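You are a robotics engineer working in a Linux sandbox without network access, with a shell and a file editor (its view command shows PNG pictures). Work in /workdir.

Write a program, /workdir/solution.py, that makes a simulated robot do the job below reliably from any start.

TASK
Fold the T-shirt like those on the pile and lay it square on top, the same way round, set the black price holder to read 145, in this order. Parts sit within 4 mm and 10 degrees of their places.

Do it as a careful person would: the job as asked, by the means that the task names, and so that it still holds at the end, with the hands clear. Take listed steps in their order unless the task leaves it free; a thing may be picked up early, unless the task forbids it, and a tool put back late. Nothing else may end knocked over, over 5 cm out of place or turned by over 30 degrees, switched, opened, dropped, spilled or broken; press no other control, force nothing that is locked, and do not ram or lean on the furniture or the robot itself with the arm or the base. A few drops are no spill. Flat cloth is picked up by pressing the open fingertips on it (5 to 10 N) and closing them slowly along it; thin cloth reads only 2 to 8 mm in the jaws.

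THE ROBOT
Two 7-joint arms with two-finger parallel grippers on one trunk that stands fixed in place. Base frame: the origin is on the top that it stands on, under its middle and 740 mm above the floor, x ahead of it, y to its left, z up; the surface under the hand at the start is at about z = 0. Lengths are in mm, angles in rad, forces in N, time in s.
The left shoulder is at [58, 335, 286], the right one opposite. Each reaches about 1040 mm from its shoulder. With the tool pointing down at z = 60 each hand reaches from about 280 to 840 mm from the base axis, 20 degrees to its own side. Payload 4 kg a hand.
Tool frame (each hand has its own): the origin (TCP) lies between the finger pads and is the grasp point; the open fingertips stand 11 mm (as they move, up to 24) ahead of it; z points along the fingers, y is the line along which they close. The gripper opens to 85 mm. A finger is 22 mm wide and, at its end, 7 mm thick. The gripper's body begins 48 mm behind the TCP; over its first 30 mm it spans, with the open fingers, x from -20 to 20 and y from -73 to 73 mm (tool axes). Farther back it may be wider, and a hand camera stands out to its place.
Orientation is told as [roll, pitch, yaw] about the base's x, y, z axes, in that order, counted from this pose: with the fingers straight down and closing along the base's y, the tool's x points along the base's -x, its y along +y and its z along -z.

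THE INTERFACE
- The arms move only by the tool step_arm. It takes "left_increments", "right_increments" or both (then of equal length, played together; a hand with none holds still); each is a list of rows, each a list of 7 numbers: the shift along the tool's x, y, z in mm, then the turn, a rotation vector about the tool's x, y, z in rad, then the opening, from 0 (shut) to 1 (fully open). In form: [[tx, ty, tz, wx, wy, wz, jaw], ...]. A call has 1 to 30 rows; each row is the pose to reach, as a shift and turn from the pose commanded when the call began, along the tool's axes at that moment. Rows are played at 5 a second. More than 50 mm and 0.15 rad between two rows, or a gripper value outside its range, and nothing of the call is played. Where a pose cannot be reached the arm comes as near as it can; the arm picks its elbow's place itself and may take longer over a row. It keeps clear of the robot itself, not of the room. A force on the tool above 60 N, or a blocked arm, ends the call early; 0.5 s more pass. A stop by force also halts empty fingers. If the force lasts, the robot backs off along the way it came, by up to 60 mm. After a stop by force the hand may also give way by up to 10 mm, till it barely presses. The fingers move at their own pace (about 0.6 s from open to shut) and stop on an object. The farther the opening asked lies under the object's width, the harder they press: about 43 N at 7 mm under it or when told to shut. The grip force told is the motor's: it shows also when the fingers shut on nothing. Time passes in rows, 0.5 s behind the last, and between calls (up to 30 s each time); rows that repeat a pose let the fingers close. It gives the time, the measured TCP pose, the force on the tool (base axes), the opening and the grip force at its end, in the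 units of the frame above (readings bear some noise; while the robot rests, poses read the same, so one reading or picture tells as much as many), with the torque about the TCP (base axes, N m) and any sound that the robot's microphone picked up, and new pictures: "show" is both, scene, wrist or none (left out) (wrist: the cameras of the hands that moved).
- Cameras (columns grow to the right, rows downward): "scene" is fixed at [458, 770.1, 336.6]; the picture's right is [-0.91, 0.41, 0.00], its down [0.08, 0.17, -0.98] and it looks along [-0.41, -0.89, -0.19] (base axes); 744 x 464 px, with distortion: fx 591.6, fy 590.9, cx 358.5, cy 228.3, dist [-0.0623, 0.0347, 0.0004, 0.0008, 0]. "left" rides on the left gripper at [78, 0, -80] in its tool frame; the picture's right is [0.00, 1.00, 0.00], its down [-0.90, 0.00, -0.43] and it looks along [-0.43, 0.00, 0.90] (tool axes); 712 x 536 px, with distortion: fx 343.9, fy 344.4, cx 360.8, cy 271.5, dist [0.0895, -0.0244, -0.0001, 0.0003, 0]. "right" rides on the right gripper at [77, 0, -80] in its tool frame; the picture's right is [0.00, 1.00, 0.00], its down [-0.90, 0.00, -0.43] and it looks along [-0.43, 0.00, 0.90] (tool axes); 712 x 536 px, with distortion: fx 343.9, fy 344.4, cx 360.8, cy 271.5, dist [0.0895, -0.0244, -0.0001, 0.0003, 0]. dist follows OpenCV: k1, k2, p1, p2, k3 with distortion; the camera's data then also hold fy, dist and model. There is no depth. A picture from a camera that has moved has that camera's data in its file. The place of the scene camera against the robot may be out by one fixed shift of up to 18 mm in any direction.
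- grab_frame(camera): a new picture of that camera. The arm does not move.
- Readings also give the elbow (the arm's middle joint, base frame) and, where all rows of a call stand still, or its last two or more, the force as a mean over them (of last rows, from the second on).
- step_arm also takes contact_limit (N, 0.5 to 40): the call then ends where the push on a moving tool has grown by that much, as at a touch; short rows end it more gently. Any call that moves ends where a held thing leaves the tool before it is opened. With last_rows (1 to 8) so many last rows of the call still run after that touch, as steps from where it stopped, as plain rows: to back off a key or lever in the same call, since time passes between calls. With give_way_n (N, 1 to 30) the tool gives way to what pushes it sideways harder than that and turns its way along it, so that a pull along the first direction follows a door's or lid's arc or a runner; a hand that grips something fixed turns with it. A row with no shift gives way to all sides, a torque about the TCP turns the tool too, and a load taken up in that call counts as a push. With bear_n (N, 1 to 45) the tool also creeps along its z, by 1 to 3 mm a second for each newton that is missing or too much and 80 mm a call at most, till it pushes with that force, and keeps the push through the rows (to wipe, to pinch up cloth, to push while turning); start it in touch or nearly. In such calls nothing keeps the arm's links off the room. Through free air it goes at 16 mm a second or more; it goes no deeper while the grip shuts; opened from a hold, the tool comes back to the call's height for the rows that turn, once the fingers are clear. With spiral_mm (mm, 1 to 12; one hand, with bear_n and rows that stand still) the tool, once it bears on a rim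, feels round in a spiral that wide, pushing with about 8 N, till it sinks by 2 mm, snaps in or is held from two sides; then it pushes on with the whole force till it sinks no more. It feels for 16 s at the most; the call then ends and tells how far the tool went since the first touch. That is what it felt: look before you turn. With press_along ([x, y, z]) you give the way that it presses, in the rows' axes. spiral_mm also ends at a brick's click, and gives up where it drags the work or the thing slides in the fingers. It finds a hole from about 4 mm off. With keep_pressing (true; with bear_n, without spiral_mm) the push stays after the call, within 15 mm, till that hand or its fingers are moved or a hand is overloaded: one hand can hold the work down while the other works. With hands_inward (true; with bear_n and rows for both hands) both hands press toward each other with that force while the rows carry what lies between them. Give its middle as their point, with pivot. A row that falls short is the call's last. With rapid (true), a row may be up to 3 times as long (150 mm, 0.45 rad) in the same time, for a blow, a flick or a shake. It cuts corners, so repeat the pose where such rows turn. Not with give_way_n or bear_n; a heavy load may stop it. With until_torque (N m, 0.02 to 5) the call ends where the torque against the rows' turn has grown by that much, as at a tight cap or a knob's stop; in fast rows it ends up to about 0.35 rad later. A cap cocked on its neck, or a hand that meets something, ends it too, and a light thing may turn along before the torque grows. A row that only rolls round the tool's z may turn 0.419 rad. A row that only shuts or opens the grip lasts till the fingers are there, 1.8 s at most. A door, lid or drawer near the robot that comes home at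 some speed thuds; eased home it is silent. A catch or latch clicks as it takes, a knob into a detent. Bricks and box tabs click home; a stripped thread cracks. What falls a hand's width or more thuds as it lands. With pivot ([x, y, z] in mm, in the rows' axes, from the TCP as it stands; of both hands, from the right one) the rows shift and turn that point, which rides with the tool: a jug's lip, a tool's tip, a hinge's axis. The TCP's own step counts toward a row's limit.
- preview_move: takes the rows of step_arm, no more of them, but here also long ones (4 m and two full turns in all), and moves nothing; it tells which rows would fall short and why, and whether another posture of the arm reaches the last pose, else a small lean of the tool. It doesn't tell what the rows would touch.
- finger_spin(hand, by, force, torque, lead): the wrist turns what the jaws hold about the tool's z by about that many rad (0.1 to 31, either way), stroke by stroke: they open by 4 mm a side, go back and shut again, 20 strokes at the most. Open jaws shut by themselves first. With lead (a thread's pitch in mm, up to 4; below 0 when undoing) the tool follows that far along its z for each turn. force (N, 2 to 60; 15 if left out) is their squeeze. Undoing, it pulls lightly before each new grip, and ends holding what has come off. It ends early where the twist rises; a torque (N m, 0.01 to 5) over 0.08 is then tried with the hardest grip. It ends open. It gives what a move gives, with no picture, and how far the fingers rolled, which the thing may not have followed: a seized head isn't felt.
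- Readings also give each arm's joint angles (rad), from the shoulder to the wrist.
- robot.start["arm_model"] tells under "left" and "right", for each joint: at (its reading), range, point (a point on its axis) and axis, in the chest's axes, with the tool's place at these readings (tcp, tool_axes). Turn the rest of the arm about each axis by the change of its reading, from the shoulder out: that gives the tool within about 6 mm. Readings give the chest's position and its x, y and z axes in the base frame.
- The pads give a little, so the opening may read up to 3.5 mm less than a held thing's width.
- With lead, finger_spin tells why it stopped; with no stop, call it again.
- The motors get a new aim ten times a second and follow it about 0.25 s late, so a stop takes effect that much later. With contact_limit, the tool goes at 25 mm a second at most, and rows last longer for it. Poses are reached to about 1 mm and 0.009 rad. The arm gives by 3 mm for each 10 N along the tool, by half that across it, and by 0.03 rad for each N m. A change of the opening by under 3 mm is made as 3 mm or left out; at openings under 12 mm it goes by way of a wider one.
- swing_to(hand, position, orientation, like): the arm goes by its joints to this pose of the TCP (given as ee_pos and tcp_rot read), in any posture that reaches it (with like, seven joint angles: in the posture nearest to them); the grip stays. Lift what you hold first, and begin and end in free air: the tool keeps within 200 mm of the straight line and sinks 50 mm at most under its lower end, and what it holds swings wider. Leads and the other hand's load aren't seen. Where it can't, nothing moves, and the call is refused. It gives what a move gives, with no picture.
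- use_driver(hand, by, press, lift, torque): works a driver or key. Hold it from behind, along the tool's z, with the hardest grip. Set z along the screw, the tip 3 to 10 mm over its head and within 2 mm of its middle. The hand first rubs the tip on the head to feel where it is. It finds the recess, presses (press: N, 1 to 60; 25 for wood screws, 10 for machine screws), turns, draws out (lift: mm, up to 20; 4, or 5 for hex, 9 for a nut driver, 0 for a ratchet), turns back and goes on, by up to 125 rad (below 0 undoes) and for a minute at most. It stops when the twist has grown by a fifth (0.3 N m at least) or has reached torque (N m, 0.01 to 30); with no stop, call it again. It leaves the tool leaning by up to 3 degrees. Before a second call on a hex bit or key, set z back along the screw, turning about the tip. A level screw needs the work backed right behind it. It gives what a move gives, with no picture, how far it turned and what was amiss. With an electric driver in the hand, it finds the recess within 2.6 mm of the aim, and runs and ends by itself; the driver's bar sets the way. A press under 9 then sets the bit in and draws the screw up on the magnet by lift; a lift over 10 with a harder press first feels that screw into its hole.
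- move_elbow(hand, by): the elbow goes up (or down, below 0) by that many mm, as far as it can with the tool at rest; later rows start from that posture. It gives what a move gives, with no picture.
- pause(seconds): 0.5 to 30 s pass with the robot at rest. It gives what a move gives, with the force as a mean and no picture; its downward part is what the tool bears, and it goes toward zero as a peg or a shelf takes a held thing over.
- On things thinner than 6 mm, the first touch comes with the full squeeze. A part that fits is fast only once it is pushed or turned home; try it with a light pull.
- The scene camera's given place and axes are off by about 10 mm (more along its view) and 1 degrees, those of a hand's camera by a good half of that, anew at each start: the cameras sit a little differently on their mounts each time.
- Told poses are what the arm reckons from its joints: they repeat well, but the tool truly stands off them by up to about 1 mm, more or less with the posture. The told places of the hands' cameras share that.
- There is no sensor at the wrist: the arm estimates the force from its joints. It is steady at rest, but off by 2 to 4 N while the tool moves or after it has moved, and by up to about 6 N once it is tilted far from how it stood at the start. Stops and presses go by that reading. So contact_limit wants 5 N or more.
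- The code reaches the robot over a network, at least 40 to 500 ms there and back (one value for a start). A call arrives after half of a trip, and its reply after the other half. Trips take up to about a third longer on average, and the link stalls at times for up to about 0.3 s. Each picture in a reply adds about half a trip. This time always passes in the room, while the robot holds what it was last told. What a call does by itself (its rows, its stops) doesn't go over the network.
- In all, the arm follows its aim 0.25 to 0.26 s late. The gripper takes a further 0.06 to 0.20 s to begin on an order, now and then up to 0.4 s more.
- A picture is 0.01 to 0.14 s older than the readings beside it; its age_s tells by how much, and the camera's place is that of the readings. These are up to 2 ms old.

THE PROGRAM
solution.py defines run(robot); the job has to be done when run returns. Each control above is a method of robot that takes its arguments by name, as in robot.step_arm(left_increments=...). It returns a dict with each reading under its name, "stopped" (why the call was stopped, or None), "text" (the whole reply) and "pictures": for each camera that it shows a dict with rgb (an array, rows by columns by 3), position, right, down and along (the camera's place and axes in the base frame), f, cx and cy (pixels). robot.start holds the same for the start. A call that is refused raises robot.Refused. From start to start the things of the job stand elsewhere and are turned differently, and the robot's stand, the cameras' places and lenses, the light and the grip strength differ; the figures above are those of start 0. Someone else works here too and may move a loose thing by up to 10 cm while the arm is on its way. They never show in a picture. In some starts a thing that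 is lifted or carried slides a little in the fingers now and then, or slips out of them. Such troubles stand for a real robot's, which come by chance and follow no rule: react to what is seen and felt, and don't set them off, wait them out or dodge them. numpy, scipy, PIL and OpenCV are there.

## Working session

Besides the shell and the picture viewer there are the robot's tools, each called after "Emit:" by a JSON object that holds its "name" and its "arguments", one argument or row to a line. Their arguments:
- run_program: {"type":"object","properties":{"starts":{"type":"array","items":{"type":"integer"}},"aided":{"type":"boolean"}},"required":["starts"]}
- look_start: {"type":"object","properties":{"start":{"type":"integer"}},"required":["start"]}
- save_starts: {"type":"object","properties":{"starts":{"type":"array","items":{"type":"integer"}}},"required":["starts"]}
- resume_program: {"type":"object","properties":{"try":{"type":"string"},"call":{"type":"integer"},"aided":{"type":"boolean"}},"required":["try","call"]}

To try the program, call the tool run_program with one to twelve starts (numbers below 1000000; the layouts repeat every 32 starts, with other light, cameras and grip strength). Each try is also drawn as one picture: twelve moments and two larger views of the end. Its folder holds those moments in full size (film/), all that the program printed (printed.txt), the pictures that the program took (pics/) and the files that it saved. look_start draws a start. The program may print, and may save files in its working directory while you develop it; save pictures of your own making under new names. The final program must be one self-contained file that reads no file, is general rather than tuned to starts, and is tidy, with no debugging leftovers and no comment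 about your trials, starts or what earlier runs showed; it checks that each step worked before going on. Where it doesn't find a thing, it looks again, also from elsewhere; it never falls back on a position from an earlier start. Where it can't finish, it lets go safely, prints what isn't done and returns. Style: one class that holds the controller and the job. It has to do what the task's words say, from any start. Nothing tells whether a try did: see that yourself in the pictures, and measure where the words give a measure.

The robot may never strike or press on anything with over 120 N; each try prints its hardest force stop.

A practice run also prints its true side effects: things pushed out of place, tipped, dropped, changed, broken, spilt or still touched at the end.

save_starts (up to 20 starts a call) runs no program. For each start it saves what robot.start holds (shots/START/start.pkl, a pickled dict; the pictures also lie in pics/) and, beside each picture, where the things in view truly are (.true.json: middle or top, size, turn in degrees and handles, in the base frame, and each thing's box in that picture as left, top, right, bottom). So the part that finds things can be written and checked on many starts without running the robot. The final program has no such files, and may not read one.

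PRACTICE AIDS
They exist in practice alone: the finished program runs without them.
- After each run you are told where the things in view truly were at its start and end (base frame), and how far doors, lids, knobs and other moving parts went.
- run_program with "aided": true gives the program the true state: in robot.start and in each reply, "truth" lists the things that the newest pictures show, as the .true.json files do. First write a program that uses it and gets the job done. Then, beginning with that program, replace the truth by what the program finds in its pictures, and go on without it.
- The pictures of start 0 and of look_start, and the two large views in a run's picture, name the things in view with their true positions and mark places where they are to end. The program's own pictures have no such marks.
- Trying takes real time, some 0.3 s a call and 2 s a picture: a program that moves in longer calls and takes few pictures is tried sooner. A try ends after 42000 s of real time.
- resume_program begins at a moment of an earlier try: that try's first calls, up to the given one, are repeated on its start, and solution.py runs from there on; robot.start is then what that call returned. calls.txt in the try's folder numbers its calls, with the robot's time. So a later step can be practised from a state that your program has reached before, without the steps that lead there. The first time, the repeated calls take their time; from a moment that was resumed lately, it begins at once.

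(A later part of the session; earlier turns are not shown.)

```bash
cd /workdir && sed -n 420,900p dev/job.py
```

```text
        return max([0] + [box[5] + 30 for box in self.boxes.values() if box[5] < 200 and (abs(local(point, np.array(box[:3]))) - box[3:5]).max() < 28])

    def pair(self, middle, turn, span, z, change=0.0):
        """Wishes for both hands, span apart round middle; turn is that of the line between them, from the y axis."""
        points = {h: middle + SIDE[h] * span / 2 * across(heading(turn)) for h in HANDS}
        return {h: [aim(point, max(z, self.clearance(point)), change)] for h, point in points.items()}

    def span(self):
        return np.linalg.norm(self.pose("left")[:3] - self.pose("right")[:3])

    def hoist(self, points, turn, z):
        """Wishes that take the cloth up from two points till it hangs over the lane, not quite taut."""
        left, right = points["left"][:2], points["right"][:2]
        span, middle = np.linalg.norm(left - right) - 20, np.array([400, self.lane])
        change = turn - wrap(bearing(left - right) - np.pi / 2)
        first = {h: [aim(points[h][:2] + SIDE[h] * 10 * unit(right - left), points[h][2] + 70)] for h in HANDS}
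        return joined(first, *[self.pair(middle + (1 - share) * ((left + right) / 2 - middle), turn - (1 - share) * change, span, height * z, change / 3)
                               for share, height in ((1 / 3, 0.6), (2 / 3, 0.9), (1, 1))])

    def stretch(self, most=570):
        """Draws the hands apart till the cloth is taut."""
        out = np.r_[unit(self.pose("left")[:3] - self.pose("right")[:3]) * (most - self.span()) / 2, 0, 0, 0]
        self.move({h: self.pose(h) + SIDE[h] * out for h in HANDS}, speed=60, contact_limit=5)
        return self.holds(HANDS)

    def lay(self, end, back, turn, drop):
        """Lays hanging cloth that long so that it trails from the hands at end along back, and lets go."""
        span = self.span() - 12
        steps = zip((1, 0.85, 0.6, 0.4, 0.2, 0), (1, 0.68, 0.42, 0.27, 0.13, 0), (0, 0, 0.3, 0.7, 1, 1))
        held = self.carry(joined(*[self.pair(end + way * back, turn, span - gather * max(span - 340, 0), 14 + height * (drop + 20))
                                   for way, height, gather in steps]))
        self.put_down()
        return held

    def trail(self, hand, low):
        """Wishes that hang the shirt from one hand and draw it out over the table; the way to its far end."""
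        start, end = np.array([520, self.lane - 80 * SIDE[hand]]), np.array([220, self.lane + 160 * SIDE[hand]])
        return [aim([400, self.lane], 400), aim(start, 590), aim(start + 0.15 * (end - start), 0.6 * 590 + 0.4 * low), aim(end, low)], unit(start - end)

    def hang_out(self, mask):
        """Hangs the shirt by one end, then by its lowest point, and lays it down held by the two farthest corners."""
        middle = GRID[mask].mean(0)
        grips = [self.corner(mask, way) for way in heading(np.arange(0, 6.28, 0.4))]
        grip = max(grips, key=lambda g: np.linalg.norm(g[0] - middle) - self.clearance(g[0]) - 3 * self.plan_pick({"right": g}, {"right": []})[1])
        for hand, low in (("right", 200), ("left", 280)):
            wishes, back = self.trail(hand, low)
            wishes = [aim(grip[0], 70), *wishes]
            if not self.pick({hand: grip}, {hand: wishes}, 0.5):
                return False
            self.drop([OTHER[hand]])
            self.stand_by(OTHER[hand])
            if not self.carry({hand: wishes}):
                return False
            shots = [shot for spot in ((380, 130, 400), (500, 120, 310)) for shot in self.glance({OTHER[hand]: spot})]
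            mask = self.find_shirt(shots)[0]
            if not mask.any():
                return False
            grip = self.corner(mask, back)
            note("trail", self.find_shirt(shots), [grip])
        if not self.pick({"right": grip}, {"right": [aim([400, self.lane - 200], 300)]}, 0.5):
            return False
        return self.spread(np.array([200, self.lane]), 310)

    def spread(self, end, drop, turn=0.0, back=None):
        """Lifts what both hands hold, draws it taut and lays it down."""
        if not self.carry(self.hoist({h: self.pose(h) for h in HANDS}, turn, drop + 45)) or not self.stretch():
            return False
        note("SPAN", self.span())
        return self.lay(end, np.array([min(drop + 80, 650 - end[0]), 0]) if back is None else back, turn, drop)

    def respread(self, grips, end, drop, turn=0.0, back=None):
        return self.pick(grips, self.hoist({h: np.r_[g[0], 0] for h, g in grips.items()}, turn, drop + 45)) and self.spread(end, drop, turn, back)

    def spread_by_apex(self, mask):
        """Lays the shirt down anew by the corner that hung lowest and the nearer of the two that were held."""
        apex = self.corner(mask, heading(0.0))
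        ends = {h: self.corner(mask, unit([-1, SIDE[h]])) for h in HANDS}
        hand = min(HANDS, key=lambda h: abs(np.linalg.norm(ends[h][0] - apex[0]) - 280))
        grips = {hand: ends[hand], OTHER[hand]: apex}
        note("apex", None, grips.values())
        return self.respread(grips, np.array([175, self.lane - 25 * SIDE[hand]]), 420)

    def spread_by_shoulders(self, mask):
        """Lays the shirt down anew by the corners that trailed last, so that a turned-up hem drops open."""
        grips = {h: self.corner(mask, unit([self.ahead, SIDE[h]])) for h in HANDS}
        note("shoulders", None, grips.values())
        return self.respread(grips, np.array([175, self.lane]), 400)

    def spread_by_hem(self, corners, face_up):
        """Lays the shirt face down by its hem. Where the hands would cross, it first gets a quarter turn."""
        grips = dict(zip(HANDS, corners[::-1] if face_up == (self.ahead > 0) else corners))
        turn = wrap(bearing(grips["left"][0] - grips["right"][0]) - np.pi / 2)
        note("hem", None, corners)
        if abs(turn) > 1.85:
            quarter, end = -np.sign(turn) * np.pi / 2, np.array([375, self.lane + 80])
            if not self.respread({h: grips[OTHER[h]] for h in HANDS}, end, 412, quarter, np.array([0, -200])):
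                return False
            mask = self.look()[0]
            ways = {h: -SIDE[h] * across(heading(quarter)) for h in HANDS}
            grips = {h: self.corner(mask, unit(way + [0, 1]), end + 150 * way + [0, 15]) for h, way in ways.items()}
            note("quarter", None, grips.values())
        end = np.array([self.hem_x + 28 * self.ahead, self.lane])
        return self.respread(grips, end, 412, back=np.array([(650 if self.ahead > 0 else 260) - end[0], 0]))

    def lay_out(self):
        """Gets the shirt to lie flat on its face, turned against the pile. Gives its place and outline."""
        steps = [None, None]
        for _ in range(12):
            mask, colours = self.look()
            if not mask.any():
                mask, colours = self.find_shirt(self.survey(40))
            if not mask.any():
                return None
            place, corners = self.find_hem(mask)
            face_up, stuck = self.shows_print(mask, colours), not corners
            if corners and not face_up and self.ahead * np.cos(place[2]) > 0.95:
                place, uneven = self.find_middle(mask, place)
                short = self.flatness(mask, place) < FLAT
                note("flat", (place, uneven, self.flatness(mask, place)))
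                if not short.any() and uneven < 4 and self.ahead * np.cos(place[2]) > 0.978:
                    return place, mask
                stuck = short[-1] or steps[-2] == "hem"
            if steps.count("hem") > 3 or not corners and (steps[-1] is None or steps[-2:] == ["apex", "apex"]):
                steps = [None, "hang" if self.hang_out(mask) else None]
            elif stuck and steps[-1] == "hem":
                steps.append("shoulders" if self.spread_by_shoulders(mask) else None)
            elif corners:
                steps.append("hem" if self.spread_by_hem(corners, face_up) else None)
            else:
                steps.append("apex" if self.spread_by_apex(mask) else None)
            self.put_down()
        return None

    def fold_over(self, moves, opening=0.35):
        """Takes points of the cloth's edge, one a hand, in arcs to their goals and lays them down there at a height."""
        grips, arcs = [], []
        for start, goal, z in moves:
            way, height = unit(goal - start), 14 + 0.31 * np.linalg.norm(goal - start)
            grips.append((start, way))
            arcs.append([aim(start + share * (goal - start), rise * height + share * z * (1 - rise), lean=-lean * way)
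                         for share, rise, lean in ((0.15, 0.7, 0), (0.5, 1, 0), (0.85, 0.7, 0.3), (1, 0, 0.4))])
        if len(moves) == 1:
            self.stand_by(OTHER[self.hand_for(moves[0][0])])
            hands = [self.hand_for(moves[0][0])]
        else:
            hands = min(HANDS, HANDS[::-1], key=lambda order: self.plan_pick(dict(zip(order, grips)), dict(zip(order, arcs)))[0])
        grips, arcs = dict(zip(hands, grips)), dict(zip(hands, arcs))
        note("grips", None, grips.values())
        if self.pick(grips, arcs, opening):
            self.carry(arcs, speed=150)
            self.grip(hands, opening)
            self.carry({h: [aim(self.pose(h)[:2] + 20 * way, self.pose(h)[2] + 80, lean=-0.4 * way)] for h, (_, way) in grips.items()})
        self.drop()

    @staticmethod
    def overhangs(mask, place, side):
        """Moves that fold in the hem's corner and the sleeve on one side, as far as they lie beyond the crease.

        The bend takes up some cloth, so a taut flap is laid less far in than a bunched one.
        """
        points = local(GRID[mask], place) * [1, side]
        hem = np.percentile(points[:, 0], 1)
        moves = []
        for first, last, bunched, z in ((hem + 22, hem + 40, 120, 14), (290, 375, 175, 22)):
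            part = points[(points[:, 0] > first) & (points[:, 0] < last)]
            if len(part) and part[:, 1].max() > CREASE + 30:
                x, y = part[part[:, 1] > part[:, 1].max() - 12, 0].mean(), part[:, 1].max() - 11
                crease = CREASE + np.clip((y + 11 - bunched) / 3, 0, 20)
                moves.append((*placed(np.array([[x, y], [x, 2 * crease - y]]) * [1, side], place), z))
        return moves

    def fold_sides(self, place, mask):
        """Folds the flat shirt to a strip. Gives the strip's place, half sides and outline, if it is even."""
        for _ in range(5):
            moves = max((self.overhangs(mask, place, side) for side in (1, -1)), key=len)
            if moves:
                self.fold_over(moves)
                mask = self.look()[0]
        strip, half, fill, excess = self.find_box(GRID[mask], place[2])
        note("strip", (strip, half, fill, excess), strip)
        return (strip, half, mask) if half[0] > 178 and 72 < half[1] < 102 and excess < 24 else None

    @staticmethod
    def roll(points, way, track):
        """Wishes that take both hands from their points along a track of shifts along way, heights and leans."""
        return {h: [aim(points[h][:2] + shift * way, z, lean=lean * way) for shift, z, lean in track] for h in HANDS}

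    def fold_shoulders(self, place, half, mask):
        """Draws the strip out by its shoulders and rolls them back over the hem, so low that the sleeves stay in.

        Half way it looks where the hem has come to lie. Gives the packet's place and half sides, if it is neat.
        """
        points, ahead, grips = local(GRID[mask & (GRID[..., 0] < self.edge + 4)], place), heading(place[2]), {}
        beyond = 4 * FOLDED[0] + 22 - 2 * half[0]
        for hand in HANDS:
            side = SIDE[hand] * self.ahead
            y = side * (np.percentile(side * points[points[:, 0] > points[:, 0].max() - 60, 1], 98) - 15)
            grips[hand] = placed([points[abs(points[:, 1] - y) < 8, 0].max() - 18, y], place), -ahead
        note("grips", None, grips.values())
        track = ((25, 40, 0), (130, 65, 0.3), (115, 110, 0.3), (15, 128, 0.3), (-130, 122, 0.1), (-330, 26, 0.5))
        if not self.pick(grips, self.roll({h: grips[h][0] for h in HANDS}, ahead, track)):
            return None
        held = {h: self.pose(h)[:2] for h in HANDS}
        far, width = (held["left"] + held["right"]) / 2 + 130 * ahead, (held["left"] - held["right"]) @ across(ahead)
        self.carry(self.roll(held, ahead, track[:-1]), speed=150)
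        found = self.find_shirt([self.picture(h) for h in HANDS])
        note("look", found)
        points = local(GRID[found[0]], place)
        if not len(points):
            return None
        end = np.percentile(points[:, 0], 1.5)
        hem = placed([end, np.percentile(points[points[:, 0] < end + 60, 1], [3, 97]).mean()], place)
        way = unit(far - hem)
        note("roll", (local(hem, place), wrap(bearing(way) - place[2]), width))
        ends = {h: hem - beyond * way + SIDE[h] * width / 2 * across(way) for h in HANDS}
        self.carry(self.roll(ends, way, ((60, 78, 0.4), (0, 26, 0.5))), speed=150)
        self.grip(HANDS, 0.4)
        self.carry(self.roll(ends, way, ((-20, 106, 0.4),)))
        mask, colours = self.look(hem[0] + 50 * self.ahead)
        packet, half, fill, excess = self.find_box(GRID[mask], bearing(-way))
        note("packet", (packet, half, fill, excess, self.shows_print(mask, colours)), packet)
        return (packet, half) if abs(half - FOLDED).max() < 20 and excess < 24 and self.shows_print(mask, colours) else None

    def scoops(self, packet, half, depth):
        """The way on which both hands take the packet by its sides near the fold and lay it on the pile, collar first."""
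        here = np.r_[placed([CLAMP - half[0], 0], packet), packet[2]]
        there = np.r_[placed([CLAMP - half[0] - 6, 0], self.pile), packet[2] + wrap(self.pile[2] - packet[2])]
        stations = [(here, *station) for station in ((0, -52, 80), (0, -52, 10), (0, 0, 10), (0, 0, 60), (20, 0, PILE_TOP + 190))]
        stations += [(there, ahead, reach, PILE_TOP + z) for ahead, reach, z in
                     ((135, 0, 190), (125, 0, 150), (65, 0, 105), (20, 0, 60), (0, 0, 24), (0, -55, 30), (0, -55, 130))]
        ways = {}
        for hand in HANDS:
            side, options = -SIDE[hand] * self.ahead, []
            for toe, tilt, camera in itertools.product(np.arange(-0.8, 0.81, 0.1), (0.55, 0.7, 0.85), (0, np.pi)):
                inward = side * (toe - np.pi / 2)
                yaw = inward + side * np.pi / 2 + camera
                way = np.array([np.r_[placed([ahead, side * (half[1] - depth)] + reach * heading(inward), place), z, place[2] + yaw, tilt * heading(inward - yaw)]
                                for place, ahead, reach, z in stations])
                way[:, 3] -= 2 * np.pi * np.round(self.posture(hand, way)[5].mean() / (2 * np.pi))
                strain = self.strain({hand: way, OTHER[hand]: np.broadcast_to(self.rest(OTHER[hand]), way.shape)}).max()
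                options.append((strain + 25 * toe ** 2 - 40 * tilt + 2 * abs(self.posture(hand, way)[5]).max(), way, (strain, toe, tilt, camera)))
            ways[hand] = min(options, key=lambda option: option[0])[1]
            note("scoop", (hand, np.round(min(options, key=lambda option: option[0])[2], 2)))
        return [dict(zip(HANDS, way)) for way in zip(*ways.values())]

    def transfer(self, packet, half):
        """Scoops the packet up with all its layers, draws it taut and lays it on the pile."""
        self.locate_pile()
        above, beside, under, lifted, *laying, down, out, clear = self.scoops(packet, half, 27)
        self.travel({h: np.r_[above[h], 0.6] for h in HANDS})
        self.move({h: beside[h] + [0, 0, 28, 0, 0, 0] for h in HANDS})
        for hand in HANDS:
            self.move({hand: beside[hand]}, speed=25, contact_limit=5)
        level = {h: self.pose(h)[2] for h in HANDS}
        for deeper in (0, 0.25):
            thin = [h for h in HANDS if self.jaw[h] or self.now[h + "_finger_gap"] < 5]
            if thin:
                self.grip(thin, 0.6)
                self.move({h: np.r_[(under[h] + deeper * (under[h] - beside[h]))[:2], level[h], under[h][3:]] for h in thin}, speed=60)
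                self.grip(thin, 0.0)
                note("gaps", [self.now[h + "_finger_gap"] for h in HANDS])
        if not self.holds(HANDS):
            return False
        self.move({h: np.r_[self.pose(h)[:2], lifted[h][2:]] for h in HANDS}, speed=150)
        self.stretch(self.span() + 44)
        wider = (self.span() - np.linalg.norm(lifted["left"][:2] - lifted["right"][:2])) / 2 - 3
        note("wider", wider)
        for way in (*laying, down, out, clear):
            apart = unit(way["left"][:2] - way["right"][:2])
            for hand in HANDS:
                way[hand][:2] += SIDE[hand] * wider * apart
        if not self.move(*laying[:2], speed=150) or not self.holds(HANDS):
            return False
        note("scene")
        self.move(*laying[2:], down, speed=120)
        self.grip(HANDS, 0.4)
        self.move(out, clear, speed=120)
        return True

    def take_off(self):
        """Lifts the shirt straight up off the pile."""
        hand, point = self.hand_for(self.pile), placed([20, 0], self.pile)
        wishes = {hand: [aim(point, PILE_TOP + z) for z in (150, 390)]}
        self.stand_by(OTHER[hand])
        if self.pick({hand: (point, heading(self.pile[2]))}, wishes, 0.5, PILE_TOP + 20):
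            self.carry(wishes)

    def fold_shirt(self):
        """Lays the shirt out, folds it and stacks it; begins anew where a step comes out badly."""
        for attempts_left in (3, 2, 1, 0):
            flat = self.lay_out()
            strip = flat and self.fold_sides(*flat)
            packet = strip and self.fold_shoulders(*strip)
            note("cycle", (bool(flat), bool(strip), bool(packet)))
            if packet and self.transfer(*packet):
                if self.misfit() < 3 * (3 - attempts_left):
                    return True
                if not attempts_left:
                    print("Not done well: the shirt lies on the pile, but not as neatly as asked.")
                    return True
                self.take_off()
            self.put_down()
        return False

    # ------------------------------------------------------------------ seeing

    def picture(self, hand):
        shot = self.call("grab_frame", camera=hand)["pictures"][hand]
        return {**self.mounted(shot, self.mount[hand]), "open": self.jaw[hand] > 0.9}

    def view(self, hand, target, yaw, distance, lean=0.0):
        """Pictures of a point with the camera on the side yaw: one, or none where the arm can't."""
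        steps = np.array([0, -0.2, 0.2, -0.4, 0.4])
        poses = np.array(list(itertools.product([0], [0], [0], wrap(yaw) + np.array([0, -2, 2]) * np.pi, lean + steps, steps)))
        poses[:, :3] = target - axes(poses) @ (CAMERA + distance * SIGHT)
        strain = self.strain_of(hand, poses)
        best = np.argmin(strain + 10 * np.hypot(poses[:, 4] - lean, poses[:, 5]) + 0.1 * abs(poses[:, 3] - self.pose(hand)[3]))
        if strain[best] > 5:
            return []
        self.travel({hand: np.r_[poses[best], not self.holds([hand])]})
        return [self.picture(hand)]

    @staticmethod
    def mounted(shot, fix):
        """The picture with its camera shifted and turned on its mount by fix."""
        frame = np.array([shot["right"], shot["down"], shot["along"]])
        right, down, along = Rotation.from_rotvec(fix[3:] / 400).as_matrix() @ frame
        return {**shot, "position": shot["position"] + fix[:3] @ frame, "right": right, "down": down, "along": along}

    @staticmethod
    def project(shot, points):
        off = np.asarray(points, float) - shot["position"]
        depth = np.maximum(off @ shot["along"], 1e-3)
        x, y = np.clip(off @ shot["right"] / depth, -1.6, 1.6), np.clip(off @ shot["down"] / depth, -1.6, 1.6)
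        k1, k2, p1, p2, k3 = shot["dist"]
        r = np.minimum(x * x + y * y, 2.0)
        gain = 1 + r * (k1 + r * (k2 + r * k3))
        return np.stack([shot["cx"] + shot["f"] * (x * gain + 2 * p1 * x * y + p2 * (r + 2 * x * x)),
                         shot["cy"] + shot["fy"] * (y * gain + p1 * (r + 2 * y * y) + 2 * p2 * x * y)], -1)

    @staticmethod
    def rays(shot, pixels):
        lens = np.array([[shot["f"], 0, shot["cx"]], [0, shot["fy"], shot["cy"]], [0, 0, 1]])
        flat = cv2.undistortPoints(np.array(pixels, float).reshape(-1, 1, 2), lens, np.array(shot["dist"], float))[:, 0]
        return flat[:, :1] * shot["right"] + flat[:, 1:] * shot["down"] + shot["along"]

    def ground(self, shot, pixels, z=0.0):
        rays = self.rays(shot, pixels)
        return shot["position"] + rays * ((z - shot["position"][2]) / rays[:, 2:])

    def sample(self, shot, points, image=None):
        """The picture's values at an array of points; nan outside of it and behind the fingers."""
        image = shot["rgb"] if image is None else image
        u, v = np.moveaxis(self.project(shot, points).astype(np.float32), -1, 0)
        values = cv2.remap(image, u, v, cv2.INTER_LINEAR).astype(np.float32)
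        hidden = (v > 335) & (abs(u - shot["cx"]) > 100) if shot.get("open", True) else v > np.where(abs(u - shot["cx"]) < 75, 295, 372)
        values[hidden | (u < 1) | (u > image.shape[1] - 2) | (v < 1) | (v > image.shape[0] - 2)] = np.nan
        return values

    def overhead(self, shots, z, grid=GRID):
        """A map of the plane at height z: the median of the pictures, black where none shows it."""
        stack = np.sort([self.sample(shot, raised(grid, z)) for shot in shots], 0)
        count = np.isfinite(stack).sum(0, keepdims=True)
        return np.nan_to_num(np.take_along_axis(stack, np.maximum(count - 1, 0) // 2, 0) + np.take_along_axis(stack, count // 2, 0))[0] / 2

    def matches(self, shots, reach):
        """Pixels at which pairs of pictures show the same spot of the table's plane."""
        step, size = 1.5, 18
        middle = np.mean([shot["position"][:2] for shot in shots], 0)
        grid = raised(np.stack(np.meshgrid(*[np.arange(m - 360, m + 360, step) for m in middle], indexing="ij"), -1), 0.0)
        edge, maps, found = size + reach, [], []
        for shot in shots:
            flat = self.sample(shot, grid, np.log(cv2.GaussianBlur(shot["rgb"].astype(np.float32).mean(2), (0, 0), 0.7) + 12))
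            seen = cv2.erode(np.isfinite(flat).astype(np.uint8), np.ones((41, 41)))
            flat = np.nan_to_num(flat, nan=np.nanmean(flat))
            detail = cv2.GaussianBlur(flat, (0, 0), 0.8) - cv2.GaussianBlur(flat, (0, 0), 4)
            maps.append((np.tanh(detail / 0.02), np.pad(seen[edge:-edge - 1, edge:-edge - 1], (edge, edge + 1))))
        for i, j in itertools.combinations(range(len(shots)), 2):
            (first, seen), (second, also_seen) = maps[i], maps[j]
            spots, pairs = cv2.goodFeaturesToTrack(first, 120, 0.02, 14, mask=seen & also_seen, blockSize=15), []
            for x, y in [] if spots is None else spots[:, 0].astype(int):
                score = cv2.matchTemplate(second[y - edge:y + edge + 1, x - edge:x + edge + 1],
                                          first[y - size:y + size + 1, x - size:x + size + 1], cv2.TM_CCOEFF_NORMED)
                _, best, _, (u, v) = cv2.minMaxLoc(score)
                if best > 0.55 and 0 < min(u, v) and max(u, v) < 2 * reach:
                    w = score[v - 1:v + 2, u - 1:u + 2].astype(float)
                    twist = (w[0, 0] + w[2, 2] - w[0, 2] - w[2, 0]) / 4
                    curve = np.array([[w[:, 1] @ [1, -2, 1], twist], [twist, w[1] @ [1, -2, 1]]])
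                    if np.linalg.eigvalsh(curve)[1] < -0.008:
                        peak = np.array([v, u]) - reach - np.linalg.solve(curve, [w[2, 1] - w[0, 1], w[1, 2] - w[1, 0]]) / 2
                        pairs.append((grid[y, x], grid[y, x] + np.r_[peak * step, 0]))
            if pairs:
                found.append((i, j, *(self.project(shots[k], spots) for k, spots in zip((i, j), zip(*pairs)))))
        return found

    def calibrate(self, shots):
        """Finds how a hand's camera sits on its mount, from the grain of the table in several of its pictures."""
        fix = np.zeros(6)
        for reach, scales in ((24, (8, 3, 1.5)), (5, (1, 0.6))):
            matches = self.matches([self.mounted(shot, fix) for shot in shots], reach)

            def misses(trial):
                moved = [self.mounted(shot, trial) for shot in shots]
                return np.concatenate([self.ground(moved[i], a) - self.ground(moved[j], b) for i, j, a, b in matches])[:, :2]

            for scale in np.repeat(scales, 4) if matches else ():
                miss = misses(fix)
                slope = np.stack([misses(fix + step) - miss for step in np.eye(6)], -1).reshape(-1, 6)
                weighted = slope.T * np.repeat((1 + (miss ** 2).sum(1) / scale ** 2) ** -2, 2)
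                fix = fix - np.linalg.solve(weighted @ slope + 0.05 * np.eye(6), weighted @ miss.ravel() + 0.05 * fix)
        return fix

    def survey(self, shift=0.0):
        """Pictures of the whole table from both hands, with which their cameras are calibrated."""
        shots = {h: [] for h in HANDS}
        self.mount = {h: np.zeros(6) for h in HANDS}
        for poses in zip(*SURVEY.values()):
            self.travel({h: np.r_[pose[0] + shift, pose[1], pose[2] + shift, pose[3:], not self.holds([h])] for h, pose in zip(SURVEY, poses)})
            for hand in HANDS:
                shots[hand].append(self.picture(hand))
        self.mount = {h: self.calibrate(shots[h]) for h in HANDS}
        return [self.mounted(shot, self.mount[h]) for h in HANDS for shot in shots[h]]

    @staticmethod
    def search(score, mean, spread, rounds=10, count=300):
        """Maximises score, which rates rows of numbers, by drawing ever nearer round the best."""
        random = np.random.default_rng(0)
        mean, shape = np.array(mean, float), np.diag(np.array(spread, float))
        for _ in range(rounds):
            trials = mean + random.standard_normal((count, len(mean))) @ shape
            best = trials[np.argsort(-score(trials))[:count // 10]]
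            mean, shape = best.mean(0), np.linalg.cholesky(0.75 * np.cov(best.T) + 0.25 * shape.T @ shape).T
        return mean, score(mean[None])[0]

    def fit_edges(self, shots, edges, place, spread):
        """The place near the given one at which a thing's edges lie best on those in the pictures, and how well."""
        counts = [max(2, int(np.linalg.norm(b - a) / 7)) for a, b in edges]
        points = np.concatenate([np.linspace(a, b, count + 2)[1:-1] for (a, b), count in zip(edges, counts)])
        along = np.repeat(unit(edges[:, 1] - edges[:, 0]), counts, 0)
        for blur, share in ((2.0, 1.0), (0.7, 0.3)):
            views, turn = [], frames(place)
            for shot in shots:
                image = cv2.GaussianBlur(np.log(cv2.GaussianBlur(shot["rgb"].astype(np.float32), (0, 0), 0.5) + 12), (0, 0), blur)
                dv, du = np.gradient(image, axis=(0, 1))
                u, v = across(unit(self.project(shot, place[:3] + (points + along) @ turn.T) - self.project(shot, place[:3] + points @ turn.T))).T
                views.append((shot, blur * np.stack([du * du, 2 * du * dv, dv * dv], -1).sum(2), np.c_[u * u, u * v, v * v]))

            def score(places):
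                where = places[:, None, :3] + points @ frames(places).swapaxes(1, 2)
                step = np.sqrt(np.maximum(np.nan_to_num([(self.sample(shot, where, image) * way).sum(-1) for shot, image, way in views]), 0))
                return (step / (step + 0.12)).mean((0, 2))

            place, quality = self.search(score, place, share * np.array(spread))
        return place, quality

    @staticmethod
    def bar(angle, hx, hy, cell, y=0.0, hole=None):
        """A kernel that averages a map over a turned rectangle, or over a frame round a hole."""
        size = int(np.hypot(hx, hy + abs(y)) / cell) + 2
        grid = cell * (np.moveaxis(np.indices((2 * size + 1,) * 2), 0, -1) - size)
        off = abs(np.stack([grid @ heading(angle), grid @ across(heading(angle)) - y], -1))
        outer, inner = (np.clip((half - off) / cell + 0.5, 0, 1).prod(-1) for half in ([hx, hy], hole or [-cell, -cell]))
        return ((outer - inner) / (outer - inner).sum()).astype(np.float32)

    def rectangles(self, inside, outside, hx, hy, rim=12):
        """For each cell of GRID, the best score and turn of a rectangle rated by two maps: in it and round it."""
        angles = np.arange(0, np.pi, 0.08)
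        scores = np.array([cv2.filter2D(inside.astype(np.float32), -1, self.bar(a, hx - 4, hy - 4, CELL))
                           + cv2.filter2D(outside.astype(np.float32), -1, self.bar(a, hx + 4 + rim, hy + 4 + rim, CELL, hole=[hx + 4, hy + 4]))
                           for a in angles])
        return scores.max(0), angles[scores.argmax(0)]

    def off_robot(self):
        feet = np.array([*(s[:2] for s in self.shoulder.values()), self.boxes["stand"][:2]])
        return np.linalg.norm(GRID[:, :, None] - feet, axis=-1).min(-1) > 90

    # ------------------------------------------------------------------ seeing the shirts

    def find_pile(self, shots, where=True):
        """The place of the pile, turned toward the collar, which lies away from the print; and how well it fits."""
        image = self.overhead(shots, PILE_TOP) * np.array(where)[..., None]
```

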